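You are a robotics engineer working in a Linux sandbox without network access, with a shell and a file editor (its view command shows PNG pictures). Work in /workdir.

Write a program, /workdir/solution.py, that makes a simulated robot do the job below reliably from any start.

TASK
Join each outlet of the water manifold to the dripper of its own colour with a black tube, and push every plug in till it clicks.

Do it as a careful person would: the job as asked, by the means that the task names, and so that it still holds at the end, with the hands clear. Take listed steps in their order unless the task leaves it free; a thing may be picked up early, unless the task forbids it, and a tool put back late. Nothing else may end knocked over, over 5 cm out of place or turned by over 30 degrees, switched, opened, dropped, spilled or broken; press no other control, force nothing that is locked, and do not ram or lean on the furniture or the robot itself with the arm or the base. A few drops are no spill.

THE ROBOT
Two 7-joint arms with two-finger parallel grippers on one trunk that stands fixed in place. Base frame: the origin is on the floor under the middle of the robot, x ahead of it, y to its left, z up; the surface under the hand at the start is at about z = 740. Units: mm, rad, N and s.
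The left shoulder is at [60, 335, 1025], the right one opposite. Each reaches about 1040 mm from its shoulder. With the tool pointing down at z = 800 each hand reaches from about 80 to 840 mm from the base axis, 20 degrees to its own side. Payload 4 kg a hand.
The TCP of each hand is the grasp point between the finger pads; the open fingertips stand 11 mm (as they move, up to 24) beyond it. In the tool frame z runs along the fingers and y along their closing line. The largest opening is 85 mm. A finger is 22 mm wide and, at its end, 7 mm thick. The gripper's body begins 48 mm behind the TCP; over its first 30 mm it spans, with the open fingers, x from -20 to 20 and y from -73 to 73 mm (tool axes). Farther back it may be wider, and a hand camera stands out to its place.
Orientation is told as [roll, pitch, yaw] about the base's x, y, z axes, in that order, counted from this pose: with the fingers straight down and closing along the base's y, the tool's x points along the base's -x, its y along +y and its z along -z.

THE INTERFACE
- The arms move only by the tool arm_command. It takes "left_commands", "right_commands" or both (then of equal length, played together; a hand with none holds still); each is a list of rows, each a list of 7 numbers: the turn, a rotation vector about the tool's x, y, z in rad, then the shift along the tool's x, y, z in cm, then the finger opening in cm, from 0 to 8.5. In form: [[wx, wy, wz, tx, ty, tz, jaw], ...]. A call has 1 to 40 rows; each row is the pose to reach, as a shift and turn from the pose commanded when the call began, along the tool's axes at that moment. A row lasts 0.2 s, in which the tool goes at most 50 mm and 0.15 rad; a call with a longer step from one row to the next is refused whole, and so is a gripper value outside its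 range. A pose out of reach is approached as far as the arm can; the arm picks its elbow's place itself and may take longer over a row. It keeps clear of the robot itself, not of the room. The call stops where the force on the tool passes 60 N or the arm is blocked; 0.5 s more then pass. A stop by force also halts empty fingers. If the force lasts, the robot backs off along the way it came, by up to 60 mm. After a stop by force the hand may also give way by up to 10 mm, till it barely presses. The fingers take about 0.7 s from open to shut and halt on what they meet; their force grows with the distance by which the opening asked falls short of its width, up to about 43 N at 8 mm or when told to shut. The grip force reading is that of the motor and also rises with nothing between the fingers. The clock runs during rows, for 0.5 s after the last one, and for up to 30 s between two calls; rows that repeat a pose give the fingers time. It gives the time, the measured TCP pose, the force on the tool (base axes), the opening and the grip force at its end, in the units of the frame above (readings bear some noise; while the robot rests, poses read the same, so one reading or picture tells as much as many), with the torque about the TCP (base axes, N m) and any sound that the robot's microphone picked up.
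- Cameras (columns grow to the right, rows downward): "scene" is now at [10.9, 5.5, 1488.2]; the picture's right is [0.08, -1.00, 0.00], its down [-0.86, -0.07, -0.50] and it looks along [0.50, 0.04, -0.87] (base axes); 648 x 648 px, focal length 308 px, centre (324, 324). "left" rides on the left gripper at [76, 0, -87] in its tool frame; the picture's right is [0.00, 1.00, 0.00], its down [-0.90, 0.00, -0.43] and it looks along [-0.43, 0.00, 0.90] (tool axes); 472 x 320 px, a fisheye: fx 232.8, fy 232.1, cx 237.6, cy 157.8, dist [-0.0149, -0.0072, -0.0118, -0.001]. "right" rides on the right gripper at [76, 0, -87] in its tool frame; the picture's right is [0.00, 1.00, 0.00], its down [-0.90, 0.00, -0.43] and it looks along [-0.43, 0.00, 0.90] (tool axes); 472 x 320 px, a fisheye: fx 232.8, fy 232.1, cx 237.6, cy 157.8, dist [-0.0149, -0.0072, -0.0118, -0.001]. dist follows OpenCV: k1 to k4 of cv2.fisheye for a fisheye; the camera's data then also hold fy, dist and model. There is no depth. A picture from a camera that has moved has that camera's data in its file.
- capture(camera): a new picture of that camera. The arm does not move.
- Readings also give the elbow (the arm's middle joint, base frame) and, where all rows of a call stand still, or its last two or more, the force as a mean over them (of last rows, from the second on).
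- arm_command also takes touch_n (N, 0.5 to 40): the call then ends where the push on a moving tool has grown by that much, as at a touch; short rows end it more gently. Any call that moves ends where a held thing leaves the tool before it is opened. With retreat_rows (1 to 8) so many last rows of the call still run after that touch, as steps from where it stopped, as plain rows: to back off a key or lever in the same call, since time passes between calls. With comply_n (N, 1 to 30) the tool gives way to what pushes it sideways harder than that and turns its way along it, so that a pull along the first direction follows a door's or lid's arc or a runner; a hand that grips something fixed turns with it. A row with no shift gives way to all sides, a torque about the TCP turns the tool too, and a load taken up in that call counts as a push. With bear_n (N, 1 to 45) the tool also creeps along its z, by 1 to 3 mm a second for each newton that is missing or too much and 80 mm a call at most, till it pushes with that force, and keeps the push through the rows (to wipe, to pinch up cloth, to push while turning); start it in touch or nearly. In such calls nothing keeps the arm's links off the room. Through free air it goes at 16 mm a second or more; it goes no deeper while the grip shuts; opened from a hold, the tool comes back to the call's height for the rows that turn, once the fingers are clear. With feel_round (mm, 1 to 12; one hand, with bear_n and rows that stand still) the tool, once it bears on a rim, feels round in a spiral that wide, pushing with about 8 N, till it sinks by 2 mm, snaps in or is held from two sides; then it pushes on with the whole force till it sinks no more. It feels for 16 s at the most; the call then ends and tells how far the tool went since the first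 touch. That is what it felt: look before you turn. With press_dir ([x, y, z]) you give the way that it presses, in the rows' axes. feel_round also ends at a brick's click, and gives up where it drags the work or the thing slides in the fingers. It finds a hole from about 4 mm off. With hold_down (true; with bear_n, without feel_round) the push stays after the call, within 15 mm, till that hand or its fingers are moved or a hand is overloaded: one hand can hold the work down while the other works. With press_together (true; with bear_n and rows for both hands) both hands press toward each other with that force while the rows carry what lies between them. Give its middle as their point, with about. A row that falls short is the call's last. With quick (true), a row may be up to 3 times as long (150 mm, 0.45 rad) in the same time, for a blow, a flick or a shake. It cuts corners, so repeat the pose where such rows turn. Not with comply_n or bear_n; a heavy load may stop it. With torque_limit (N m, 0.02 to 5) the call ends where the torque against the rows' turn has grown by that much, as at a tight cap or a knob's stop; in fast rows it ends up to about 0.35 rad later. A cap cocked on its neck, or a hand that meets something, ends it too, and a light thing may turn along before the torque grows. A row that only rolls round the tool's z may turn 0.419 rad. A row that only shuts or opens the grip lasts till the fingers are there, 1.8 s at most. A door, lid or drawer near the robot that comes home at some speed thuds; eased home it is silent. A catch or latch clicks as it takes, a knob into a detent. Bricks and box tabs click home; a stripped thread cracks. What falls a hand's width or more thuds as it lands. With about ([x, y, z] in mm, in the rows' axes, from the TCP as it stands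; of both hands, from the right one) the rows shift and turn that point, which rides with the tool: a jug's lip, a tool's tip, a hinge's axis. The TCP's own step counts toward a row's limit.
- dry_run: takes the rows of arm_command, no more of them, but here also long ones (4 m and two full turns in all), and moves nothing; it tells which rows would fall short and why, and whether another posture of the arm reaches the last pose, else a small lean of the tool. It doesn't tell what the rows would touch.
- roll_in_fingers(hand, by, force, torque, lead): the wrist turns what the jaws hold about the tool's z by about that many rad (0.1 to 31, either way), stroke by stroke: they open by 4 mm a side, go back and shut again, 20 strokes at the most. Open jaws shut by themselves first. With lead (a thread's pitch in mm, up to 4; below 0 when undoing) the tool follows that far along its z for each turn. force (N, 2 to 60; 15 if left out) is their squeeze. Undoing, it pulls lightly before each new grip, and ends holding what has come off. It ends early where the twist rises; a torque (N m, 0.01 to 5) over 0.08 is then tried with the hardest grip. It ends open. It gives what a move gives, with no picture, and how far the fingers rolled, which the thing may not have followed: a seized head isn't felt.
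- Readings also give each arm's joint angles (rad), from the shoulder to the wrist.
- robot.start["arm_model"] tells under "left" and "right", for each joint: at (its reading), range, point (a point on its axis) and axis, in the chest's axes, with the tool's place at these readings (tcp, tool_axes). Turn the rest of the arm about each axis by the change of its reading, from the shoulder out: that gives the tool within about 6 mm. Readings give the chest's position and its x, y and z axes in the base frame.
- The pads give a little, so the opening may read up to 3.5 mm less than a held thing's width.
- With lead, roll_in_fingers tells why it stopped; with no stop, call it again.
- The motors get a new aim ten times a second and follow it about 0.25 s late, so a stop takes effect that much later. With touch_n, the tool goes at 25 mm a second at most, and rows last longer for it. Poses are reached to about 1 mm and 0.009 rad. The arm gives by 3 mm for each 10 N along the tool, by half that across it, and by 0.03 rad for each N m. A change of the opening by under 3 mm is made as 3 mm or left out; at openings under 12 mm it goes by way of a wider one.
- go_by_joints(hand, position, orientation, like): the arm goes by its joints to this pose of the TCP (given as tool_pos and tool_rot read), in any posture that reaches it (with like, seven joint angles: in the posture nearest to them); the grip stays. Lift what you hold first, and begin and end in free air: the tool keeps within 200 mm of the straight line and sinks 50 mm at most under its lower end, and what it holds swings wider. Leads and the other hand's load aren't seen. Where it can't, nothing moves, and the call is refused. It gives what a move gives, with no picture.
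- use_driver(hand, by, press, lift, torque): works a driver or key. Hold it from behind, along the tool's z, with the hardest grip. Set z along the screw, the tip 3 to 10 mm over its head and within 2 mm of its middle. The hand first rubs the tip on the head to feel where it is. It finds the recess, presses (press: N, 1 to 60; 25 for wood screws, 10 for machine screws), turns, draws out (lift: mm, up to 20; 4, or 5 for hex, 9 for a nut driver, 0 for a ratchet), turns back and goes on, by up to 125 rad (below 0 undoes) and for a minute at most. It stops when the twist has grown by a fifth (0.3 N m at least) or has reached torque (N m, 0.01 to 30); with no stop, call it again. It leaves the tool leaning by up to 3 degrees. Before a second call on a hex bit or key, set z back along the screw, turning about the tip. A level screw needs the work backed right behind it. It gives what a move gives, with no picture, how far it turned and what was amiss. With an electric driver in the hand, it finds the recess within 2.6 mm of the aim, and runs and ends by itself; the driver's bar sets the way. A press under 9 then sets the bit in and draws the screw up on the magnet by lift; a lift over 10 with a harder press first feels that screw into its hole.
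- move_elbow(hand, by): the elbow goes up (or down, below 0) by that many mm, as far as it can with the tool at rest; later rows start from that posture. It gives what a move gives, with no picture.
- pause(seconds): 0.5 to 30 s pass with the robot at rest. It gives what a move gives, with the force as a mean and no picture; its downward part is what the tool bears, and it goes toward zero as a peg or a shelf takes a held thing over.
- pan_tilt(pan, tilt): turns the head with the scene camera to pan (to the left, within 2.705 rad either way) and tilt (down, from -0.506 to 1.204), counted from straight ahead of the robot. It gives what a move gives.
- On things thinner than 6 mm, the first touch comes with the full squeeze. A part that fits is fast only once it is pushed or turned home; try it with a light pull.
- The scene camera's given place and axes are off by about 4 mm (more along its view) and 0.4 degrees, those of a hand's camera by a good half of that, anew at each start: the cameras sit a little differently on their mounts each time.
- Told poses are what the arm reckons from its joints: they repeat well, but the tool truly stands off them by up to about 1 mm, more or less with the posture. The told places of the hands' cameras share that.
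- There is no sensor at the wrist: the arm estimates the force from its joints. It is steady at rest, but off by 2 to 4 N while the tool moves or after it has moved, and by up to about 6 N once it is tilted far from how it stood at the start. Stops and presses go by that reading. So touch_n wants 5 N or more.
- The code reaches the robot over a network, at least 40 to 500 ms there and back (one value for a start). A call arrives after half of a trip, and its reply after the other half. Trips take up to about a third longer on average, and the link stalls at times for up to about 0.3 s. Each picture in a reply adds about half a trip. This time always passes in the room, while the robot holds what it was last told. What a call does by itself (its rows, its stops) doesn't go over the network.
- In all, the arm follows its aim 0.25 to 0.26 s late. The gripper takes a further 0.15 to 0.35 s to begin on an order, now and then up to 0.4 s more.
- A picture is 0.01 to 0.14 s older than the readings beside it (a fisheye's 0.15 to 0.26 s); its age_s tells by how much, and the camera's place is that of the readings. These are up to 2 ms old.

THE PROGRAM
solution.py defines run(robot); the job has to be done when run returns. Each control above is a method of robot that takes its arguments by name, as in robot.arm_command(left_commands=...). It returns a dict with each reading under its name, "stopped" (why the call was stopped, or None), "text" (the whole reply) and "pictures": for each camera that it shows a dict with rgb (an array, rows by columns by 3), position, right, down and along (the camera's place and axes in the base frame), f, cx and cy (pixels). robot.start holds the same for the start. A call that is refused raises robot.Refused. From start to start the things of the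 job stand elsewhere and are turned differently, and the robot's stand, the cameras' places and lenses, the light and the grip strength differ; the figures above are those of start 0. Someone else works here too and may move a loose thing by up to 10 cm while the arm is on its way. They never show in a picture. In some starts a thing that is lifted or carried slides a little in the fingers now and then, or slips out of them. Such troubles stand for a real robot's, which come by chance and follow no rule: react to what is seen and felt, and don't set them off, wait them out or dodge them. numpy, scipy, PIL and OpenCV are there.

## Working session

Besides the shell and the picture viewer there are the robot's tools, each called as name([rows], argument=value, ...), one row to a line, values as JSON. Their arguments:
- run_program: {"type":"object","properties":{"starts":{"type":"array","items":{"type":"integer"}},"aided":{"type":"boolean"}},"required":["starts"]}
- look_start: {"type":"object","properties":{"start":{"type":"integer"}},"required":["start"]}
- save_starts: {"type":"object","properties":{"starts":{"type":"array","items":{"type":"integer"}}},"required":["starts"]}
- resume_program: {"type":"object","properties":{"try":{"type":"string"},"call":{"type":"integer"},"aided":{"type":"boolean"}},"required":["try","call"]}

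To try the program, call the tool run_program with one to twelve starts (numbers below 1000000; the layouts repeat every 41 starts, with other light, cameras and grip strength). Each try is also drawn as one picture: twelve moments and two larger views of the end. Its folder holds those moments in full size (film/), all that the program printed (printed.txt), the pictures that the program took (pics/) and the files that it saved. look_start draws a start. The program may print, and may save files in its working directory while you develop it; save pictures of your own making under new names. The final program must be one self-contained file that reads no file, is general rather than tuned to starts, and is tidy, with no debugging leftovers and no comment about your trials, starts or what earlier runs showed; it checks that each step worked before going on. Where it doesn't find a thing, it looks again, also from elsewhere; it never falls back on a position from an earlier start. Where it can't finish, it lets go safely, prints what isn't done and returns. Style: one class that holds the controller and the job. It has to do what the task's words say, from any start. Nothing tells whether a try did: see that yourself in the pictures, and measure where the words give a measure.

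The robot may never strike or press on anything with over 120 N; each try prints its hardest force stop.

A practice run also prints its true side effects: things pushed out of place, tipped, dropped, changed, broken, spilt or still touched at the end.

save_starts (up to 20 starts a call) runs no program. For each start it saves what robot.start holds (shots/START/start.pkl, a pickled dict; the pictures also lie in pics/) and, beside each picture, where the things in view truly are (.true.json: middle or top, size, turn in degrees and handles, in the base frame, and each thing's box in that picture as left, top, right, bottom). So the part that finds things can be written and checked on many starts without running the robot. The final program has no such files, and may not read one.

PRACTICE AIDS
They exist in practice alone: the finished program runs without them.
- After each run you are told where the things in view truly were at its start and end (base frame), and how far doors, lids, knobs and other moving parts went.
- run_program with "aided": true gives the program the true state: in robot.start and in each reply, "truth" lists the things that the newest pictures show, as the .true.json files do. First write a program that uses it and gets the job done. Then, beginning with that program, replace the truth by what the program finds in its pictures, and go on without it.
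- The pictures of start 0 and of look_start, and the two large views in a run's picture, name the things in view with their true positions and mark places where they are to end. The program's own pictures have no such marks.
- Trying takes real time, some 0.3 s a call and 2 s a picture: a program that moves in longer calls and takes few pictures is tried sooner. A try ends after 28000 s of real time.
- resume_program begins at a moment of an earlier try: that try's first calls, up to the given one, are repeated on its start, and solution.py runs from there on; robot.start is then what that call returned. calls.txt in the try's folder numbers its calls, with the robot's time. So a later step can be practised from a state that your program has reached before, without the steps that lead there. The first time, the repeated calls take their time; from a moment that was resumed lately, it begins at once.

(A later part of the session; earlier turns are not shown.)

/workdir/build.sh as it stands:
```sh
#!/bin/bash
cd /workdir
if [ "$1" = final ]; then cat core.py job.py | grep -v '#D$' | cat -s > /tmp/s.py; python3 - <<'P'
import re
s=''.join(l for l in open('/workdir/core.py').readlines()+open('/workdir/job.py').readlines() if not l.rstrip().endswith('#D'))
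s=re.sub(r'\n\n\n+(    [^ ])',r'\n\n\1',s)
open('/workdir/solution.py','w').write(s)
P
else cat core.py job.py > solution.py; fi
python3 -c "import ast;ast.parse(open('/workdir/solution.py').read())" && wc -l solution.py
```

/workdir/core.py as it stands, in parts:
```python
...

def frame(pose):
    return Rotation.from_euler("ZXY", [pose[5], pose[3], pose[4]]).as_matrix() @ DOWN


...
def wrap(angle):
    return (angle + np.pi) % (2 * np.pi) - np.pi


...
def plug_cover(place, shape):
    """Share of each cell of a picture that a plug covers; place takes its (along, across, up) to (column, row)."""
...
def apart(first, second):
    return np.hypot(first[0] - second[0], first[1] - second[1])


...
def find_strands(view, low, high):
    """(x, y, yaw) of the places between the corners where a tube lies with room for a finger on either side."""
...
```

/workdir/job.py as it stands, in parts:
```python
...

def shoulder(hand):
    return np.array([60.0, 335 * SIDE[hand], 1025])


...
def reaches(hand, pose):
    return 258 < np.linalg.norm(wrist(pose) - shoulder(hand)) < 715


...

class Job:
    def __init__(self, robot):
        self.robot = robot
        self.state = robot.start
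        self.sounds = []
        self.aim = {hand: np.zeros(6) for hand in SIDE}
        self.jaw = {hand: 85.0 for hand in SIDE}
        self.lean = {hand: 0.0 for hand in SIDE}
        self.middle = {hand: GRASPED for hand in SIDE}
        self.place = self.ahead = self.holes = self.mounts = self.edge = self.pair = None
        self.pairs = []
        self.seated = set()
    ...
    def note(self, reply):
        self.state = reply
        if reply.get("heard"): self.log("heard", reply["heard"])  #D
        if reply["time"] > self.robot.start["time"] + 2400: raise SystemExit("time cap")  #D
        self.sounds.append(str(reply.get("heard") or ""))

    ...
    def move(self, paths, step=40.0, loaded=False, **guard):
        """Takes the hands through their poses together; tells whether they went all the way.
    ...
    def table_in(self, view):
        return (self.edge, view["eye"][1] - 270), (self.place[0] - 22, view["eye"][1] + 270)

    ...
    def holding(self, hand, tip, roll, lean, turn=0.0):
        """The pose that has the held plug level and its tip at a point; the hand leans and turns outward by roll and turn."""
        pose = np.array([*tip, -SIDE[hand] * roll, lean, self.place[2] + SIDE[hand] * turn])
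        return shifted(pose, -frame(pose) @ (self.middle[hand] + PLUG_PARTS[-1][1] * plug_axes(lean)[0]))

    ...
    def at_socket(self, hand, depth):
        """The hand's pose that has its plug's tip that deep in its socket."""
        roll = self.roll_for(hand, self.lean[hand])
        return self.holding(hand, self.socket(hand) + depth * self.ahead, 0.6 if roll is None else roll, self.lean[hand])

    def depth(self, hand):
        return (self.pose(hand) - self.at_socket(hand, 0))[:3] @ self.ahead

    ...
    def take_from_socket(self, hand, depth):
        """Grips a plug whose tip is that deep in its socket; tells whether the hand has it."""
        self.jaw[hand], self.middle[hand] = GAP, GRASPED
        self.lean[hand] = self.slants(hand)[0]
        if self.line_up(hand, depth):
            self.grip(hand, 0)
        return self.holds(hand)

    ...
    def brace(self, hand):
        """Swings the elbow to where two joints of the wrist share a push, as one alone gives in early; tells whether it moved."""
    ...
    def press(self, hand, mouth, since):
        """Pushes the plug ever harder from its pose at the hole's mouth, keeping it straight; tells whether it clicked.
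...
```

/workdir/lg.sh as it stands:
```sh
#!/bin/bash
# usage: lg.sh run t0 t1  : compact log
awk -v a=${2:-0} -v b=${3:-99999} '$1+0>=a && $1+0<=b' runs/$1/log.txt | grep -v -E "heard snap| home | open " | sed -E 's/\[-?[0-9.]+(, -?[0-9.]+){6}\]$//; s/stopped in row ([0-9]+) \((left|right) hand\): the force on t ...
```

```bash
cd /workdir && sed -n 431,832p job.py
```

```text
            return False
        view = self.view(other)
        spot = self.laying_spot(hand, view)
        self.lying += self.plugs_in(view)
        self.failures.append(spot)
        lookout = np.array([self.place[0] - 140, spot[1] - side * 50, 960, 0, 0, -side * 0.2])
        return (self.move({other: self.over(other, lookout - side * np.array([0, 270, 0, 0, 0, 0.7]))})
                and self.move({hand: self.laying_path(hand, spot)}, step=25) and self.move({other: [lookout]}))

    def far_plug(self, hand, shortest):
        """The plug at the far end of the laid tube, if it is seen at least that far from the hand."""
        here = self.pose(hand)

        def doubt(plug):
            span, yaw = apart(plug["pose"], here), plug["pose"][2]
            lay_there = any(apart(old["pose"], plug["pose"]) < 6 and abs(wrap(old["pose"][2] - yaw)) < 0.2 for old in self.lying)
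            return (abs(span - SPAN) / 200 + abs(wrap(yaw + here[5])) / 2 + 8 * (1 - plug["match"])
                    + 4 * (lay_there or not shortest < span < 370))

        self.capture("scene")  #D
        plugs = self.plugs_in(self.view(OTHER[hand]))
        self.log("landed", [(np.round(p["pose"], 2).tolist(), round(apart(p["pose"], here)), p["crowd"], round(float(doubt(p)), 1)) for p in plugs if apart(p["pose"], here) < 380])  #D
        return min((plug for plug in plugs if doubt(plug) < 4), key=doubt, default=None)

    def hand_over(self, hand):
        """Lays the hanging tube out and has the other hand take its far plug; tells whether it got that."""
        side, other = SIDE[hand], OTHER[hand]
        if not self.lay_out(hand):
            return False
        plug = self.far_plug(hand, 235)
        if (plug is None and self.move({hand: [leaning_back(hand, self.pose(hand))]})
                and self.move({other: [shifted(self.pose(other), [0, side * 130, 0])]})):
            plug = self.far_plug(hand, 140)
        if plug is None:
            self.curl = -70.0 if self.curl > -35 else 0.0
        else:
            self.curl = plug["pose"][0] - self.pose(hand)[0]
            if plug["crowd"] < 50 * self.layings and self.pick(other, self.look_closely(other, plug["pose"])):
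                return True
        self.move({other: self.aside(other, self.pose(hand)[1] - side * 100)})
        return False

    def take_other_end(self, hand):
        """Gets the held tube's far plug into the other hand; a tube that lies too curled for that is combed."""
        self.layings += 1
        if self.layings > 6 or not (self.pose(hand)[2] > HANG_Z - 20 or self.draw_out(hand)):
            self.bad_hold.add(hand)
            return
        if self.layings in (3, 5):
            self.comb(hand)
        if self.holds(hand) and self.hand_over(hand):
            if self.joined(hand):
                self.failures.pop()
            elif self.holds(hand):
                self.bad_hold.add(OTHER[hand])

    def comb(self, hand):
        """Straightens the hanging tube by drawing it taut through the other hand's nearly shut fingers."""
        side, other = SIDE[hand], OTHER[hand]
        x, z = max(self.edge + 110, 400), HANG_Z + 40
        hold = np.array([x, side * self.middle[hand][2], z, 0, self.lean[hand] - np.pi / 2, side * 1.5 * np.pi])
        fork = np.array([x, side * 5, z - 28, 0, np.pi / 2, -side * np.pi / 2])
        ready = [np.array([x, side * 150, z, 0, 0, hold[5]]), np.array([x, -side * 250, fork[2], 0, 0, fork[5]])]
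        strokes = [np.array([0, -side * inward, up]) / 2 for inward, up in COMBING]
        self.jaw[other], self.curl = 16.0, 0.0
        self.log("comb")  #D
        if (self.move({hand: [ready[0]], other: [at_height(self.pose(other), 1000), ready[1]]})
                and self.move({hand: [hold], other: [shifted(fork, [0, -side * 150, 0])]})
                and self.move({other: [shifted(fork, [0, -side * 45, 0])]})
                and self.move({other: [fork]}, step=5, touch_n=10)):
            self.grip(other, 7)
            self.capture("scene"); self.capture(other)  #D
            self.move({hand: [shifted(hold, stroke) for stroke in strokes],
                       other: [shifted(fork, -stroke) for stroke in strokes]}, step=5, touch_n=18)
            self.log("  combed", self.state[other + "_wrist_force"], self.state[other + "_opening"], self.state[hand + "_opening"], self.pose(hand) - self.pose(other))  #D
            self.capture("scene"); self.capture(other)  #D
            self.move({hand: [shifted(hold, strokes[0])], other: [shifted(fork, -strokes[0])]}, step=15)
            self.grip(other, 16)
        self.move({other: [shifted(self.pose(other), [0, -side * 180, 0])]}, touch_n=10)
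        self.capture("scene")  #D
        self.move({hand: [ready[0]], other: [ready[1]]})

    def joined(self, hand):
        """Tells whether both hands have the same tube, by drawing it gently taut."""
        side, other = SIDE[hand], OTHER[hand]
        here, there = self.pose(hand), self.pose(other)
        slack, near, far = ([here[0], here[1] - side * span, CLEAR_Z, 0, 0, -side * np.pi / 2] for span in (270, 300, 420))
        if not self.move({hand: [here, at_height(here, 880), [*here[:2], CLEAR_Z, 0, 0, here[5]]],
                          other: [shifted(there, [0, 0, 30]), [here[0], here[1] - side * 280, 880, 0, 0, there[5]], near]}):
            return False
        taut = not self.move({other: [far]}, step=4, touch_n=6)
        self.log("  taut", taut, abs(self.pose(other)[1] - self.pose(hand)[1]), self.state[other + "_wrist_force"], self.state[hand + "_wrist_force"])  #D
        self.move({other: [slack]})
        return taut

    def put_down(self, hand):
        """Lowers what the hand has to the table and lets it go; a tube that nothing else holds goes beside the manifold."""
        self.log("put down", hand, self.pose(hand), self.state[hand + "_opening"])  #D
        if self.jaw[hand] == 0 and self.state[hand + "_opening"] > 1:
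            if self.holds(OTHER[hand]):
                self.move({each: [np.r_[self.edge + 110, self.pose(each)[1], max(self.pose(each)[2], 800), self.pose(each)[3:]]]
                           for each in SIDE})
                path = [at_height(self.pose(hand), 785)]
            else:
                bay = np.r_[self.at(90, SIDE[hand] * 330, 785), 0, 0, SIDE[hand] * np.pi / 2]
                path = [np.r_[self.edge + 110, bay[1], 830, bay[3:]], bay]
            self.move({hand: path}, touch_n=10)
        self.grip(hand, GAP)
        self.move({hand: [at_height(self.pose(hand), CLEAR_Z)]})

    # Plugging

    def socket(self, hand):
        return self.holes[self.pair[hand]]

    def holding(self, hand, tip, roll, lean, turn=0.0):
        """The pose that has the held plug level and its tip at a point; the hand leans and turns outward by roll and turn."""
        pose = np.array([*tip, -SIDE[hand] * roll, lean, self.place[2] + SIDE[hand] * turn])
        return shifted(pose, -frame(pose) @ (self.middle[hand] + PLUG_PARTS[-1][1] * plug_axes(lean)[0]))

    def roll_for(self, hand, lean):
        """How far the hand has to lean outward to push a plug into its socket; None if it can't with the plug held so."""
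        rolls = np.arange(0, 0.73, 0.04) if self.pair[hand][0] else np.arange(0.2, 0.66 - 2 * max(lean, 0), 0.04)
        deep = self.socket(hand) + 38 * self.ahead + [0, 0, 10]
        return next((roll for roll in rolls if -0.55 < lean < 0.25 and reaches(hand, self.holding(hand, deep, roll, lean))), None)

    def at_socket(self, hand, depth):
        """The hand's pose that has its plug's tip that deep in its socket."""
        roll = self.roll_for(hand, self.lean[hand])
        return self.holding(hand, self.socket(hand) + depth * self.ahead, 0.6 if roll is None else roll, self.lean[hand])

    def depth(self, hand):
        return (self.pose(hand) - self.at_socket(hand, 0))[:3] @ self.ahead

    def gauge(self, hands):
        """Looks at how the plugs sit in the fingers; of several views the lightest pixels show them on the bare table."""
        if len(hands) == 2:
            centre, out = np.mean([self.socket(hand)[1] for hand in hands]), 130
        else:
            centre, out = self.socket(OTHER[hands[0]])[1], 190
            self.move({OTHER[hands[0]]: self.aside(OTHER[hands[0]], centre + SIDE[hands[0]] * out)})
        lightest = {hand: 0 for hand in hands}
        for pitch, yaw, tolerance in GAUGING:
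            self.move({hand: [[self.place[0] - 140, centre + SIDE[hand] * out, CLEAR_Z - 20, 0, pitch, SIDE[hand] * yaw]] for hand in hands})
            for hand in list(filter(self.holds, lightest)):
                view, axes = self.view(hand), frame(self.pose(hand))
                lightest[hand] = np.maximum(lightest[hand], view["rgb"])
                view.update(rgb=lightest[hand], eye=(view["eye"] - self.pose(hand)[:3]) @ axes, axes=view["axes"] @ axes)
                middle, rise, misfit = held_plug(view, self.middle[hand])
                self.log("  gauge", hand, middle, rise, misfit); self.truth("gauged", hand)  #D
                if misfit < tolerance:
                    self.middle[hand], self.lean[hand] = middle, rise
                    del lightest[hand]
            if not any(map(self.holds, lightest)):
                return

    def line_up(self, hand, depth):
        """Brings the hand to where its plug's tip is depth into the socket; the other hand carries the far plug along.

        Where the tube of the dripper above hangs over an outlet, the plug comes in from the side and pushes it away.
        """
        side, other = SIDE[hand], OTHER[hand]
        goal, column = self.at_socket(hand, depth), self.pair[hand][1]
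        overhung = self.holds(hand) and (1, column) in self.seated and (0, column - side) not in self.seated
        entry = shifted(goal, overhung * side * 50 * heading(self.place[2] + np.pi / 2))
        paths = {hand: [at_height(entry, CLEAR_Z)]}
        if self.holds(other):
            beside = self.at(30, self.socket(hand)[1] - self.place[1] - side * 205, CLEAR_Z - 20)
            paths[other] = [self.holding(other, beside, 0.35, self.lean[other], 0.3)]
        elif not self.move({other: self.aside(other, goal[1])}):
            return False
        self.log("line up", hand, self.pair[hand], goal, overhung)  #D
        return (self.move(paths) and self.move({hand: [shifted(entry, [0, 0, 45])]}, step=25)
                and self.move({hand: [entry, goal]}, step=5, touch_n=10))

    def take_from_socket(self, hand, depth):
        """Grips a plug whose tip is that deep in its socket; tells whether the hand has it."""
        self.jaw[hand], self.middle[hand] = GAP, GRASPED
        self.lean[hand] = self.slants(hand)[0]
        if self.line_up(hand, depth):
            self.grip(hand, 0)
        return self.holds(hand)

    def bear(self, hand, force, **options):
        """Presses toward the socket with a force, or pulls where that is below zero."""
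        way = frame(self.aim[hand]).T @ self.ahead * np.sign(force)
        self.note(self.robot.arm_command(**{hand + "_commands": [self.row(hand, self.aim[hand])] * 8},
                                         bear_n=abs(force), press_dir=way.tolist(), **options))
        self.aim[hand] = self.pose(hand)
        self.log("  feel", force, self.pose(hand) - self.at_socket(hand, 0), self.state[hand + "_wrist_force"], self.state["stopped"])  #D

    def unload(self, hand):
        self.move({hand: [self.pose(hand)]}, step=5, loaded=True)

    def brace(self, hand):
        """Swings the elbow to where two joints of the wrist share a push, as one alone gives in early; tells whether it moved."""
        pose, elbow = self.pose(hand), self.state[hand + "_elbow"]
        axis, upper = unit(wrist(pose) - shoulder(hand)), elbow - shoulder(hand)
        swung = Rotation.from_rotvec(np.outer(np.arange(-1.5, 1.5, 0.05), axis)).apply(upper)
        outward = np.cross(axis, swung)[:, 2] * np.sign(np.cross(axis, upper)[2])
        best = min([elbow, *(shoulder(hand) + swung[(outward > 40) & (swung[:, 2] > 60)])],
                   key=lambda place: wrist_load(pose, place, self.ahead) + abs(place[2] - elbow[2]) / 5000)
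        if abs(best[2] - elbow[2]) < 10:
            return False
        self.note(self.robot.move_elbow(hand=hand, by=float(best[2] - elbow[2])))
        self.log("  brace", 27.3 / wrist_load(pose, elbow, self.ahead), 27.3 / wrist_load(pose, best, self.ahead), 27.3 / wrist_load(pose, self.state[hand + "_elbow"], self.ahead), best[2] - elbow[2], self.pose(hand) - pose)  #D
        return True

    def press(self, hand, mouth, since):
        """Pushes the plug ever harder from its pose at the hole's mouth, keeping it straight; tells whether it clicked.

        The click comes a little short of the seat, so a last push follows it.
        """
        trim = np.zeros(6)
        for depth in range(3, 60, 4):
            push = shifted(mouth, depth * self.ahead) + trim
            if not self.move({hand: [push]}, step=3, loaded=True):
                break
            error = self.pose(hand) - mouth
            self.log("  push", depth, error, self.state[hand + "_wrist_force"], self.state[hand + "_opening"])  #D
            if self.heard("snap", since) or not self.holds(hand) or not depth / 6 - 3 < error[:3] @ self.ahead < SEATED + 4:
                break
            trim += np.r_[0, GIVE * self.state[hand + "_wrist_force"][1:] - 0.5 * error[1:3], -0.7 * error[3:]]
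        self.unload(hand)
        if not self.heard("snap", since):
            return False
        self.move({hand: [shifted(push, 3 * self.ahead)]}, step=4, loaded=True)
        self.log("  last", self.pose(hand) - mouth, self.state[hand + "_wrist_force"], self.state[hand + "_opening"])  #D
        return True

    def sticks(self, hand):
        """Tells whether the plug stays in its socket under a light pull."""
        depth = self.depth(hand)
        self.move({hand: [shifted(self.pose(hand), -12 * self.ahead)]}, step=3, loaded=True)
        self.log("  tug", depth, self.depth(hand), self.state[hand + "_wrist_force"])  #D
        return self.depth(hand) > depth - 8

    def pull_out(self, hand):
        """Pulls hard at the plug; tells whether it came out with the hand."""
        self.brace(hand)
        since = len(self.sounds)
        for force in (-45, -45, -45, 2):
            self.bear(hand, force)
            if self.depth(hand) < -13 or not self.holds(hand):
                break
        out = self.holds(hand) and self.depth(hand) < -13
        if out:
            del self.sounds[since:]
        return out

    def insert(self, hand, feeling):
        """Pushes the lined-up plug home, gripping it afresh where it sticks part way; tells whether it is in."""
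        mouth, since = self.at_socket(hand, 0), len(self.sounds)
        if feeling:
            self.bear(hand, 14, feel_round=7)
            self.bear(hand, 2)
            mouth[1:3] = self.pose(hand)[1:3]
        for _ in range(3):
            if self.press(hand, mouth, since) or (self.depth(hand) > 4 and self.brace(hand) and self.press(hand, mouth, since)):
                return True
            if self.holds(hand) and not self.sticks(hand):
                return False
            depth = np.clip(self.depth(hand), 3, 6)
            self.let_go(hand)
            self.capture("scene")  #D
            if not self.take_from_socket(hand, depth):
                return False
            mouth, since = self.at_socket(hand, 0), len(self.sounds)
        if self.pull_out(hand):
            return False
        self.unclicked.add(self.pair[hand])
        return True

    def plug_in(self, hands):
        """Pushes the first hand's plug in till it clicks and lets go of it; a hold that doesn't allow that is marked as bad."""
        hand = hands[0]
        for attempt in range(3):
            self.gauge(hands)
            unfit = [each for each in hands if not self.holds(each)] or [
                each for each in hands if self.roll_for(each, self.lean[each]) is None]
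            if unfit:
                self.bad_hold.add(unfit[0])
                return
            if self.line_up(hand, -8) and all(map(self.holds, hands)) and self.insert(hand, attempt > 0):
                self.seated.add(self.pair[hand])
                self.let_go(hand)
                self.capture("scene")  #D
                return
            self.capture(hand); self.capture("scene")  #D
            self.back_off(hand)
        self.bad_hold.add(hand)

    def back_off(self, hand):
        if not self.holds(hand):
            self.let_go(hand)
            return
        self.move({hand: [shifted(self.pose(hand), -15 * self.ahead)]}, step=4, loaded=True)
        self.move({hand: [at_height(self.pose(hand), CLEAR_Z)]}, touch_n=15)

    def let_go(self, hand):
        """Takes the load off a plug in its socket, opens the fingers and draws them away."""
        self.unload(hand)
        self.grip(hand, GAP)
        clear = shifted(self.pose(hand), -35 * frame(self.pose(hand))[:, 2])
        self.move({hand: [clear, at_height(shifted(clear, -20 * self.ahead), CLEAR_Z + 30)]})

    def unplug(self, hand):
        """Takes a seated plug out again, to get at a tube whose other plug was lost or is badly held."""
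        self.log("unplug", hand, self.pair[hand])  #D
        if self.take_from_socket(hand, SEATED) and self.pull_out(hand):
            self.seated.discard(self.pair[hand])
            self.unclicked.discard(self.pair[hand])
            self.layings = 0
            self.back_off(hand)
        else:
            self.let_go(hand)

    def connect(self, pair):
        """Joins two sockets, {hand: socket}; each round does the next step from how things stand."""
        self.pair = pair
        for _ in range(24):
            seated = [hand for hand in SIDE if pair[hand] in self.seated]
            held = [hand for hand in SIDE if self.holds(hand) and hand not in self.bad_hold]
            spoilt = [hand for hand in SIDE if self.jaw[hand] == 0 and hand not in held]
            self.log("state", seated, held, spoilt)  #D
            if len(seated) == 2 or self.state["time"] > PATIENCE:
                return len(seated) == 2
            if len(seated) + len(held) == 2:
                self.plug_in(sorted(held, key=pair.get))
            elif spoilt and not (seated and self.holds(spoilt[0])):
                self.put_down(spoilt[0])
            elif seated:
                self.unplug(seated[0])
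            elif held:
                self.take_other_end(held[0])
            elif not self.take_tube():
                return False
        return False

    def free_hands(self):
        for hand in SIDE:
            if self.jaw[hand] == 0:
                self.put_down(hand)
        self.jaw = {hand: 85.0 for hand in SIDE}
        self.home(SIDE)

    def open_holes(self):
        self.free_hands()
        sightings = []
        for out in (60, 150, 240):
            self.move({hand: self.over(hand, np.r_[self.at(150, left, 960), 0, 0, self.place[2]])
                       for hand, left in zip(SIDE, (out, out - 300))})
            sightings += [socket for hand in SIDE for socket in find_holes(self.view(hand), self.place, 2)]
        self.log("open", sorted(sightings))  #D
        return {socket for socket in sightings if sightings.count(socket) > 1}

    def find_popped(self):
        """Finds a plug that was heard to pop: its hole is open, or it still stands in it and clicks when pushed again."""
        opened = self.seated & self.open_holes()
        self.seated -= opened
        for pair, hand in itertools.product([] if opened else self.pairs, SIDE):
            if pair[hand] in self.seated:
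                self.pair = pair
                clicked = self.take_from_socket(hand, SEATED - 2) and self.press(hand, self.at_socket(hand, 0), len(self.sounds))
                self.let_go(hand)
                if clicked:
                    return

    def open_pairs(self):
        return [pair for pair in self.pairs if not self.seated.issuperset(pair.values())]

    def work(self):
        if not self.locate():
            return
        given_up = []
        while any(given_up.count(pair) < 3 for pair in self.open_pairs()):
            pair, since = min(self.open_pairs(), key=given_up.count), len(self.sounds)
            if not self.connect(pair):
                given_up.append(pair)
                self.free_hands()
            if self.heard("pop", since):
                self.find_popped()

    def run(self):
        for step in (self.work, self.free_hands):
            try:
                step()
            except self.robot.Refused as reason:
                print("The robot refused a move:", reason)
        self.capture("scene")  #D
        if not self.pairs:
            print("Not done: the manifold wasn't found.")
        for pair in self.open_pairs():
            outlet, dripper = (column + 1 for _, column in sorted(pair.values()))
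            print(f"Not done: outlet {outlet} isn't joined to dripper {dripper}, counted from the left.")
        for row, column in self.unclicked:
            print(f"Not done: the plug in {('outlet', 'dripper')[row]} {column + 1} from the left didn't click.")
        print("time", self.state["time"], "seated", len(self.seated))  #D


def run(robot):
    Job(robot).run()
```

```bash
cd /workdir && cp job.py job_v037.py && cp core.py core_v037.py && ./build.sh final && grep -n '#' solution.py; grep -n 'self.log\|truth\|open(' solution.py; python3 -m pyflakes solution.py 2>&1 | head; awk 'length>130' solution.py | wc -l; python3 - <<'P'
import ast,re
s=open('/workdir/solution.py').read()
t=ast.parse(s)
names=[n.name for n in ast.walk(t) if isinstance(n,ast.FunctionDef)]+[x.id for n in t.body if isinstance(n,ast.Assign) for x in n.targets]
print([n for n in names if len(re.findall(r'\b'+n+r'\b',s))<2])
P
sed -n 360,372p solution.py; ./lg.sh 037_start16 900 1400 170 | head -150
```

```text
1146 solution.py
439:    # Controller
529:    # Looking
580:    # Getting a tube into both hands
870:    # Plugging
python3.13: No module named pyflakes
2
['__init__']
    shade, seen = shade_map(view, xs, ys)
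    clear = (cv2.GaussianBlur(shade, (0, 0), 0.7) > 0.7) & seen
    return cv2.distanceTransform(clear.astype(np.uint8), cv2.DIST_L2, 5) * (xs[1] - xs[0])


OTHER = {"left": "right", "right": "left"}
CLEAR_Z = 920.0
HANG_Z = 1140.0
GAP = 30.0
SEATED = 11.0
CALIBRATION_VIEWS = ((140, 150, 960, 0, 0, 0), (30, 115, 885, 0, -0.2, 0), (70, 170, 900, -0.35, 0, 1.2))
SURVEY_VIEWS = ((140, 150, 960), (140, 380, 960), (60, 130, 930), (190, 130, 900))
SPAN = 305.0
 903.2 spot [477.27,0.0] 78.86 curl -0.0
 918.2 landed [([534.9,5.68,5.25],304,0.0,0.8),([425.75,179.09,1.01],136,9.0,8.1)]
 923.6 pick right [534.9,5.68,5.25] [[0.21,0.2,-0.01]]
 929.2   grasp [0.13,0.01,0.1,0.0,-0.0,-0.0] 15.7 [0.1,0.7,0.9]
 937.0   short right [477.65,-83.89,920.11,-0.0,0.0,-1.57] [-0.25,9.69,0.99,0.01,0.0,-0.0] touch@22[-1.4,3.1,0.2] 
 937.0   taut True 374.5 [-1.4,3.1,0.2] [-0.6,-3.3,0.8]
 938.5 state [] ['left','right'] []
 940.8   gauge left [-6.67,0.0,19.1] 0.38 47.17
 940.8   gauge right [-3.95,0.0,18.8] -0.06 5.58
 943.3   gauge left [-5.2,0.0,19.1] 0.05 12.45
 943.3 line up left (0,2) [621.72,37.08,792.97,-0.2,0.05,-0.0] False
 955.2   push 3 [1.98,-1.06,-0.07,0.0,0.0,0.01] [-2.7,0.7,1.3] 14.7
 956.5   push 7 [2.58,-0.76,-0.67,-0.0,0.0,-0.0] [-7.5,0.5,2.9] 14.7
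 957.9   push 11 [3.78,-0.66,-1.07,0.0,0.01,0.0] [-10.7,1.0,1.8] 14.7
 959.2   push 15 [5.68,-0.36,-1.17,-0.0,0.01,-0.0] [-14.5,2.1,1.1] 14.7
 960.5   push 19 [6.18,-0.36,-1.27,0.0,0.01,-0.0] [-20.2,2.6,2.1] 14.7
 961.9   push 23 [6.88,-0.66,-1.07,0.0,0.01,0.0] [-25.5,4.3,2.3] 14.7
 963.2   push 27 [10.58,-0.46,-1.07,-0.0,0.01,-0.0] [-25.8,2.5,0.1] 14.7
 967.1   last [11.78,-0.46,-1.37,0.01,0.01,-0.0] [-28.4,5.3,1.2] 14.7
 972.1 state ['left'] ['right'] []
 980.5   gauge right [-4.08,0.0,18.8] -0.04 5.36
 982.4 line up right (1,4) [690.72,-119.66,862.62,0.04,-0.04,-0.0] False
 992.4   push 3 [1.88,-0.12,-0.72,-0.0,0.0,0.0] [-0.7,0.2,-1.2] 14.7
 993.7   push 7 [3.68,0.98,-1.12,-0.0,0.0,-0.0] [-8.5,1.8,-0.4] 14.7
 995.1   push 11 [6.08,1.18,-1.52,-0.0,0.01,-0.0] [-11.4,-0.4,-0.1] 14.7
 996.4   push 15 [6.98,1.08,-1.22,-0.01,0.01,0.0] [-15.3,-1.5,-0.4] 14.7
 997.7   push 19 [11.38,0.78,-1.32,0.0,0.0,0.0] [-14.1,1.3,-1.0] 14.7
1000.8   last [11.68,0.78,-1.22,0.0,0.01,0.01] [-18.2,0.2,0.4] 14.7
1005.2 state ['left','right'] [] []
1005.2 state [] [] []
1018.6 survey [(451,180,6.3),(445,165,7.6)]
1032.6 pick left [450.84,180.25,3.05] [[-5.99,-14.72,-0.12],[0.11,0.51,-0.0]]
1036.3   short left [455.93,180.27,765.7,0.0,0.0,3.04] [0.57,0.23,12.4,0.01,0.0,-0.0] touch@6w [-0.7,0.1,1.9] 
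1036.3   grasp [0.57,0.23,12.4,0.01,0.0,-0.0] 30.4 [-0.7,0.1,1.9]
1039.0 spread [478.82,178.02,3.04] 12.0
1047.8   grasp [0.21,-0.53,0.9,-0.0,0.0,0.0] 2.9 [-0.7,0.2,1.0]
1071.5 spot [467.27,0.0] 78.15 curl 0.0
1086.2 landed [([469.91,48.99,5.05],255,0.0,0.6)]
1092.5 pick right [469.91,48.99,5.05] [[-0.05,-0.09,-0.02]]
1097.8   grasp [0.26,0.17,0.12,0.0,0.0,0.0] 14.7 [0.1,0.3,0.0]
1097.8 put down left [468.3,303.7,810.4,-0.0,0.0,1.57] 2.9
1104.4 state [] ['right'] []
1130.1 spot [467.27,30.0] 77.4 curl 1.61
1145.2 landed [([523.47,18.96,0.83],299,0.0,0.9)]
1150.5 pick left [523.47,18.96,0.83] [[0.66,0.29,0.01]]
1155.8   grasp [0.5,-0.11,0.7,0.0,-0.01,0.0] 14.7 [-0.5,-0.9,1.1]
1164.1   short left [464.93,114.24,919.89,0.0,0.0,1.57] [0.17,-7.34,0.91,-0.0,0.0,-0.0] touch@22 [-2.0,-3.3,0.7] 
1164.1   taut True 377.1 [-2.0,-3.3,0.7] [-0.4,3.3,-1.0]
1165.6 state [] ['left','right'] []
1168.1   gauge left [-2.27,0.0,19.4] -0.03 8.87
1168.1   gauge right [-6.03,0.0,20.75] -0.0 6.59
1168.1 line up left (0,0) [623.37,189.07,792.94,-0.2,-0.03,-0.0] True
1181.8   push 3 [1.23,-0.25,-0.94,-0.0,0.0,-0.0] [-3.4,0.3,2.2] 14.7
1183.1   push 7 [2.43,-0.75,-0.84,0.0,0.01,-0.0] [-8.4,1.0,1.3] 14.7
1184.4   push 11 [4.63,-0.45,-1.14,0.0,0.01,-0.0] [-11.3,1.3,2.0] 14.7
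1185.7   push 15 [5.03,-0.55,-1.24,0.01,0.01,0.0] [-15.8,1.7,2.3] 14.7
1187.1   push 19 [6.03,-0.05,-1.04,-0.0,0.02,-0.0] [-23.7,1.9,3.2] 14.7
1188.4   push 23 [7.73,-0.05,-1.04,0.0,0.01,-0.0] [-25.3,2.2,0.7] 14.7
1189.7   push 27 [10.53,-0.45,-1.04,-0.0,0.01,-0.0] [-27.4,2.4,0.2] 14.7
1193.6   last [10.73,-0.45,-0.94,-0.0,0.01,0.0] [-29.0,2.6,0.9] 14.7
1198.8 state ['left'] ['right'] []
1207.0   gauge right [-6.58,0.0,20.75] 0.15 8.06
1207.0 state ['left'] [] ['right']
1207.0 unplug left (0,0)
1207.0 line up left (0,0) [640.2,188.91,792.33,-0.2,0.0,-0.0] False
1219.2   brace 32.41 39.15 38.98 -75.72 [0.0,-0.1,0.0,0.0,0.0,0.0]
1221.6 heard pop
1221.6   feel -45 [-33.9,1.57,0.47,0.0,-0.0,-0.0] [-0.3,-0.5,1.9] None
1229.4 state [] ['left'] ['right']
1229.4 put down right [599.2,-19.8,920.1,0.35,0.15,-0.31] 14.7
1231.1   short left [492.27,189.0,919.4,-0.2,-0.0,-0.0] [56.93,20.2,-7.8,0.06,-0.15,-0.02] stopped in row 4 (left hand): the arm was blocked; the commanded pose is no [18
1231.1   short right [492.27,-19.8,920.1,0.35,0.15,-0.31] [0.33,-0.1,0.2,0.0,-0.01,0.0] stopped in row 4 (left hand): the arm was blocked; the commanded pose is no [-1.0,
1240.5 state [] ['left'] []
1242.2   short left [492.27,209.1,1140.0,0.0,0.0,1.57] [62.13,-0.9,-221.3,-0.14,-0.15,-1.58] touch@1w [11.2,-2.6,-6.8] 
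1242.2 hooked 1.0
1249.1   short left [584.27,547.16,790.0,0.0,0.0,1.57] [-34.47,-317.86,106.0,-0.13,-0.13,-1.28] touch@4w [9.2,-2.8,-3.9] 
1251.3   short left [492.27,229.3,1140.0,0.0,0.0,1.57] [62.53,-3.2,-230.8,-0.14,-0.14,-1.28] touch@1w [7.1,-3.0,-3.2] 
1251.3 hooked -1.0
1258.6   short left [515.67,45.61,832.04,-0.05,-0.05,3.15] [31.63,114.29,48.96,-0.07,-0.06,-1.73] touch@10 [7.4,0.3,-0.8] 
1261.2   short left [492.27,159.9,1140.0,0.0,0.0,1.57] [61.13,2.4,-235.4,-0.13,-0.1,-0.15] touch@1w [7.9,0.4,-2.1] 
1261.2 state [] [] ['left']
1261.2 put down left [553.4,162.3,904.6,-0.13,-0.1,1.42] 14.7
1263.6   short left [565.0,325.36,785.0,0.0,0.0,1.57] [-15.3,-136.86,107.7,-0.12,-0.08,-0.13] touch@2w [8.0,-1.1,-1.4] 
1266.2 heard thud
1267.3 state [] [] []
1285.9 survey [(568,230,0.7),(559,-93,5.7)]
1294.4 pick left [567.59,229.78,0.97] []
1294.4 state [] [] []
1305.8 survey [(560,-89,7.6),(564,221,14.7)]
1316.8 pick right [560.32,-88.5,5.07] [[-0.81,0.08,0.0]]
1322.3   grasp [1.04,0.52,1.72,0.0,-0.0,0.0] 14.7 [0.9,0.9,3.8]
1326.4   short right [492.27,-81.0,1140.0,0.0,0.0,-1.57] [33.33,-1.5,-323.2,0.02,-0.08,0.37] touch@3 [3.2,0.4,0.9] 
1326.4 hooked -1.0
1330.3   short right [584.27,-556.84,790.0,0.0,0.0,-1.57] [-57.77,461.74,26.1,0.03,-0.07,0.34] touch@1 [2.3,5.3,-1.5] 
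1333.2   short right [492.27,-95.1,1140.0,0.0,0.0,-1.57] [35.43,6.5,-290.8,0.05,-0.06,0.34] touch@2 [3.6,5.1,-2.7] 
1333.2 hooked 1.0
1338.7   short right [499.42,22.91,799.12,0.01,-0.01,-4.18] [29.48,-90.71,40.78,0.04,-0.04,2.19] touch@7 [1.8,1.5,-0.8] 
1341.5   short right [492.27,-67.8,1140.0,0.0,0.0,-1.57] [39.23,3.6,-270.3,0.04,-0.04,-0.41] touch@2 [4.2,1.9,-3.9] 
1341.5 state [] [] ['right']
1341.5 put down right [531.5,-64.2,869.7,0.04,-0.04,-1.98] 14.7
1343.1   short right [563.55,-334.64,785.0,0.0,0.0,-1.57] [-32.45,263.44,79.9,0.04,-0.03,-0.39] touch@1 [3.9,4.3,-5.1] 
1345.7 heard thud
1347.0 state [] [] []
1375.2 survey [(538,-72,7.7),(574,213,13.0)]
1375.2 spread [482.27,20.07,2.3] 24.0
1392.8   grasp [-0.02,0.05,0.6,0.0,-0.0,-0.0] 3.2 [-1.5,-0.1,2.2]
```

```bash
cd /workdir && python3 - <<'P'
core=open('core.py').read()
job=open('job.py').read()
head_old=core[:core.index('def frame(pose)')]
jhead_old=job[:job.index('def shoulder(hand)')]
head='''"""Joins each outlet of the manifold to the dripper of its colour with a black tube.

A tube is drawn out of the heap by one plug and laid out straight, the other hand takes its far plug, and each hand
pushes its plug in till it clicks. Poses are [x, y, z, roll, pitch, yaw] in the base frame, in mm and rad.
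"""

import itertools

import cv2
import numpy as np
from scipy.optimize import least_squares, linear_sum_assignment
from scipy.spatial.transform import Rotation

# The robot: its hands, the tool's axes with the fingers down, a roomy arm posture, mm of give for each N along y and z.
SIDE = {"left": 1, "right": -1}
OTHER = {"left": "right", "right": "left"}
DOWN = np.diag([-1.0, 1.0, -1.0])
POSTURE = [-0.45, 0.33, -0.8, 1.75, 0.25, 1.3, 1.95]
GIVE = np.array([0.15, 0.25])

# The manifold: a row of outlets, and behind and above it a row of drippers, on two feet.
TABLE = 740.0
COLUMNS = 6
SPACING = 76.0
SETBACK = (0.0, 70.0)
HEIGHT = (34.0, 104.0)
FEET = 152.0

# The tubes: a plug's parts as (start, end, radius at start, radius at end), its place in the fingers, how deep its tip
# goes into a socket, and the distance between the two plugs of a laid tube.
PLUG_Z = TABLE + 7.0
PLUG_PARTS = ((-45.0, -20.5, 2.3, 2.3), (-20.5, -12.5, 3.2, 4.5), (-12.5, 9.5, 7.6, 7.6), (9.5, 20.5, 2.7, 2.7))
GRASPED = np.array([-5.0, 0.0, 18.7])
SEATED = 11.0
SPAN = 305.0

# Views, counted from the manifold, and ways of moving.
CALIBRATION_VIEWS = ((140, 150, 960, 0, 0, 0), (30, 115, 885, 0, -0.2, 0), (70, 170, 900, -0.35, 0, 1.2))
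SURVEY_VIEWS = ((140, 150, 960), (140, 380, 960), (60, 130, 930), (190, 130, 900))
GAUGING = ((0.35, np.pi / 2, 20), (0.35, 2.0, 22), (0.1, 2.0, 35), (0.5, 1.3, np.inf))
UNHOOKING = ((160, 200), (70, 240), (70, 400))
COMBING = ((35, 25), (150, 420))
LAYING_PATH = ((0.15, 260), (0.45, 170), (0.75, 80), (0.9, 40), (1.0, 25))
SLANTS = (0, -0.12, 0.12, -0.24, 0.24)
CLEAR_Z = 920.0
HANG_Z = 1140.0
GAP = 30.0
PATIENCE = 6000.0


'''
open('core.py','w').write(core.replace(head_old,head))
job=job.replace(jhead_old,'')
job=job.replace('''class Job:
    def __init__''','''class Job:
    """The controller of both arms and the steps of the job."""

    def __init__''')
open('job.py','w').write(job)
P
./build.sh final; awk 'length>126 {print NR": "$0}' solution.py; sed -n 375,400p solution.py; python3 -c "
import importlib.util as u
s=u.spec_from_file_location('s','/workdir/solution.py');m=u.module_from_spec(s);s.loader.exec_module(m);print('ok')"
```

```text
1160 solution.py
261:     return plug_cover(lambda rims: (rims @ flatten - [across[0], along[0]]) / (along[1] - along[0]), (len(along), len(across)))
528:             self.note(self.robot.go_by_joints(hand=hand, position=goal[:3].tolist(), orientation=goal[3:].tolist(), like=POSTURE))
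712:         strands = [strand - [0, 0, np.pi * (strand[1] <= 0)] for view in views for strand in find_strands(view, *self.table_in(view))
798:             lay_there = any(apart(old["pose"], plug["pose"]) < 6 and abs(wrap(old["pose"][2] - yaw)) < 0.2 for old in self.lying)
874:                 self.move({each: [np.r_[self.edge + 110, self.pose(each)[1], max(self.pose(each)[2], 800), self.pose(each)[3:]]]
898:         return next((roll for roll in rolls if -0.55 < lean < 0.25 and reaches(hand, self.holding(hand, deep, roll, lean))), None)
917:             self.move({hand: [[self.place[0] - 140, centre + SIDE[hand] * out, CLEAR_Z - 20, 0, pitch, SIDE[hand] * yaw]] for hand in hands})
966:         """Swings the elbow to where two joints of the wrist share a push, as one alone gives in early; tells whether it moved."""
1025:             if self.press(hand, mouth, since) or (self.depth(hand) > 4 and self.brace(hand) and self.press(hand, mouth, since)):
1040:         """Pushes the first hand's plug in till it clicks and lets go of it; a hold that doesn't allow that is marked as bad."""
1124:                 clicked = self.take_from_socket(hand, SEATED - 2) and self.press(hand, self.at_socket(hand, 0), len(self.sounds))
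def find_strands(view, low, high):
    """(x, y, yaw) of the places between the corners where a tube lies with room for a finger on either side."""
    xs, ys = (np.arange(a, b, 1.25) for a, b in zip(low, high))
    shade, seen = shade_map(view, xs, ys)
    dark = ((shade < 0.65) | ~seen).astype(np.float32)
    steps = np.arange(-24, 25) * 1.25
    strands = []
    for yaw in np.radians(np.arange(0, 180, 12)):
        along, across = (np.abs(steps[:, None] * np.cos(turn) + steps * np.sin(turn)) for turn in (yaw, yaw + np.pi / 2))
        line, flanks = (cv2.filter2D(dark, -1, mask / mask.sum(), borderType=cv2.BORDER_REPLICATE)
                        for mask in ((along < 14) & (across < 1.3), (along < 14) & (np.abs(across - 14) < 8)))
        strands += [np.array([xs[row], ys[column], yaw]) for row, column in zip(*np.nonzero((line > 0.9) & (flanks < 0.01)))]
    return strands


def room_map(view, xs, ys):
    """For each cell of the table, the distance to the nearest thing or unseen spot."""
    shade, seen = shade_map(view, xs, ys)
    clear = (cv2.GaussianBlur(shade, (0, 0), 0.7) > 0.7) & seen
    return cv2.distanceTransform(clear.astype(np.uint8), cv2.DIST_L2, 5) * (xs[1] - xs[0])


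def shoulder(hand):
    return np.array([60.0, 335 * SIDE[hand], 1025])


ok
```

```bash
cd /workdir && python3 - <<'P'
core=open('core.py').read(); job=open('job.py').read()
def rep(s,a,b):
    assert s.count(a)==1,a
    return s.replace(a,b)
core=rep(core,'''    return plug_cover(lambda rims: (rims @ flatten - [across[0], along[0]]) / (along[1] - along[0]), (len(along), len(across)))''',
'''    return plug_cover(lambda rims: (rims @ flatten - [across[0], along[0]]) / (along[1] - along[0]),
                      (len(along), len(across)))''')
job=rep(job,'''            self.note(self.robot.go_by_joints(hand=hand, position=goal[:3].tolist(), orientation=goal[3:].tolist(), like=POSTURE))''',
'''            self.note(self.robot.go_by_joints(hand=hand, position=goal[:3].tolist(), orientation=goal[3:].tolist(),
                                              like=POSTURE))''')
job=rep(job,'''        strands = [strand - [0, 0, np.pi * (strand[1] <= 0)] for view in views for strand in find_strands(view, *self.table_in(view))
''','''        strands = [strand - [0, 0, np.pi * (strand[1] <= 0)]
                   for view in views for strand in find_strands(view, *self.table_in(view))
''')
job=rep(job,'''            lay_there = any(apart(old["pose"], plug["pose"]) < 6 and abs(wrap(old["pose"][2] - yaw)) < 0.2 for old in self.lying)''',
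'''            lay_there = any(apart(old["pose"], plug["pose"]) < 6 and abs(wrap(old["pose"][2] - yaw)) < 0.2
                            for old in self.lying)''')
job=rep(job,'''                self.move({each: [np.r_[self.edge + 110, self.pose(each)[1], max(self.pose(each)[2], 800), self.pose(each)[3:]]]
                           for each in SIDE})''','''                poses = {each: self.pose(each) for each in SIDE}
                self.move({each: [np.r_[self.edge + 110, pose[1], max(pose[2], 800), pose[3:]]]
                           for each, pose in poses.items()})''')
job=rep(job,'''        return next((roll for roll in rolls if -0.55 < lean < 0.25 and reaches(hand, self.holding(hand, deep, roll, lean))), None)''',
'''        return next((roll for roll in rolls
                     if -0.55 < lean < 0.25 and reaches(hand, self.holding(hand, deep, roll, lean))), None)''')
job=rep(job,'''            self.move({hand: [[self.place[0] - 140, centre + SIDE[hand] * out, CLEAR_Z - 20, 0, pitch, SIDE[hand] * yaw]] for hand in hands})''',
'''            self.move({hand: [[self.place[0] - 140, centre + SIDE[hand] * out, CLEAR_Z - 20, 0, pitch, SIDE[hand] * yaw]]
                       for hand in hands})''')
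job=rep(job,'''"""Swings the elbow to where two joints of the wrist share a push, as one alone gives in early; tells whether it moved."""''',
'''"""Swings the elbow to where two joints of the wrist share a push; tells whether it moved."""''')
job=rep(job,'''            if self.press(hand, mouth, since) or (self.depth(hand) > 4 and self.brace(hand) and self.press(hand, mouth, since)):''',
'''            if self.press(hand, mouth, since) or (
                    self.depth(hand) > 4 and self.brace(hand) and self.press(hand, mouth, since)):''')
job=rep(job,'''"""Pushes the first hand's plug in till it clicks and lets go of it; a hold that doesn't allow that is marked as bad."""''',
'''"""Pushes the first hand's plug in till it clicks and lets go; a hold that doesn't allow that is marked as bad."""''')
job=rep(job,'''                clicked = self.take_from_socket(hand, SEATED - 2) and self.press(hand, self.at_socket(hand, 0), len(self.sounds))''',
'''                clicked = (self.take_from_socket(hand, SEATED - 2)
                           and self.press(hand, self.at_socket(hand, 0), len(self.sounds)))''')
open('core.py','w').write(core); open('job.py','w').write(job)
P
./build.sh final; awk 'length>126 {print NR": "$0}' solution.py; cp solution.py final_v038.py; grep -n '^$' solution.py | wc -l;  sed -n 420,462p solution.py
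```

```text
1169 solution.py
190
def at_height(pose, z):
    return np.array([*pose[:2], z, *pose[3:]], float)


def shifted(pose, by):
    return pose + np.r_[by, 0, 0, 0]


def leaning_back(hand, pose):
    """The pose in which a hand that has laid a tube makes room over it for the other hand."""
    return pose + [0, 20 * SIDE[hand], -20, 0, 0.8, 0]


class Job:
    """The controller of both arms and the steps of the job."""

    def __init__(self, robot):
        self.robot = robot
        self.state = robot.start
        self.sounds = []
        self.aim = {hand: np.zeros(6) for hand in SIDE}
        self.jaw = {hand: 85.0 for hand in SIDE}
        self.lean = {hand: 0.0 for hand in SIDE}
        self.middle = {hand: GRASPED for hand in SIDE}
        self.place = self.ahead = self.holes = self.mounts = self.edge = self.pair = None
        self.pairs = []
        self.seated = set()
        self.unclicked = set()
        self.bad_hold = set()
        self.failures = []
        self.lying = []
        self.curl = 0.0
        self.layings = 0

    # Controller

    def note(self, reply):
        self.state = reply
        self.sounds.append(str(reply.get("heard") or ""))

    def heard(self, sound, since):
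        return any(sound in sounds for sounds in self.sounds[since:])
```

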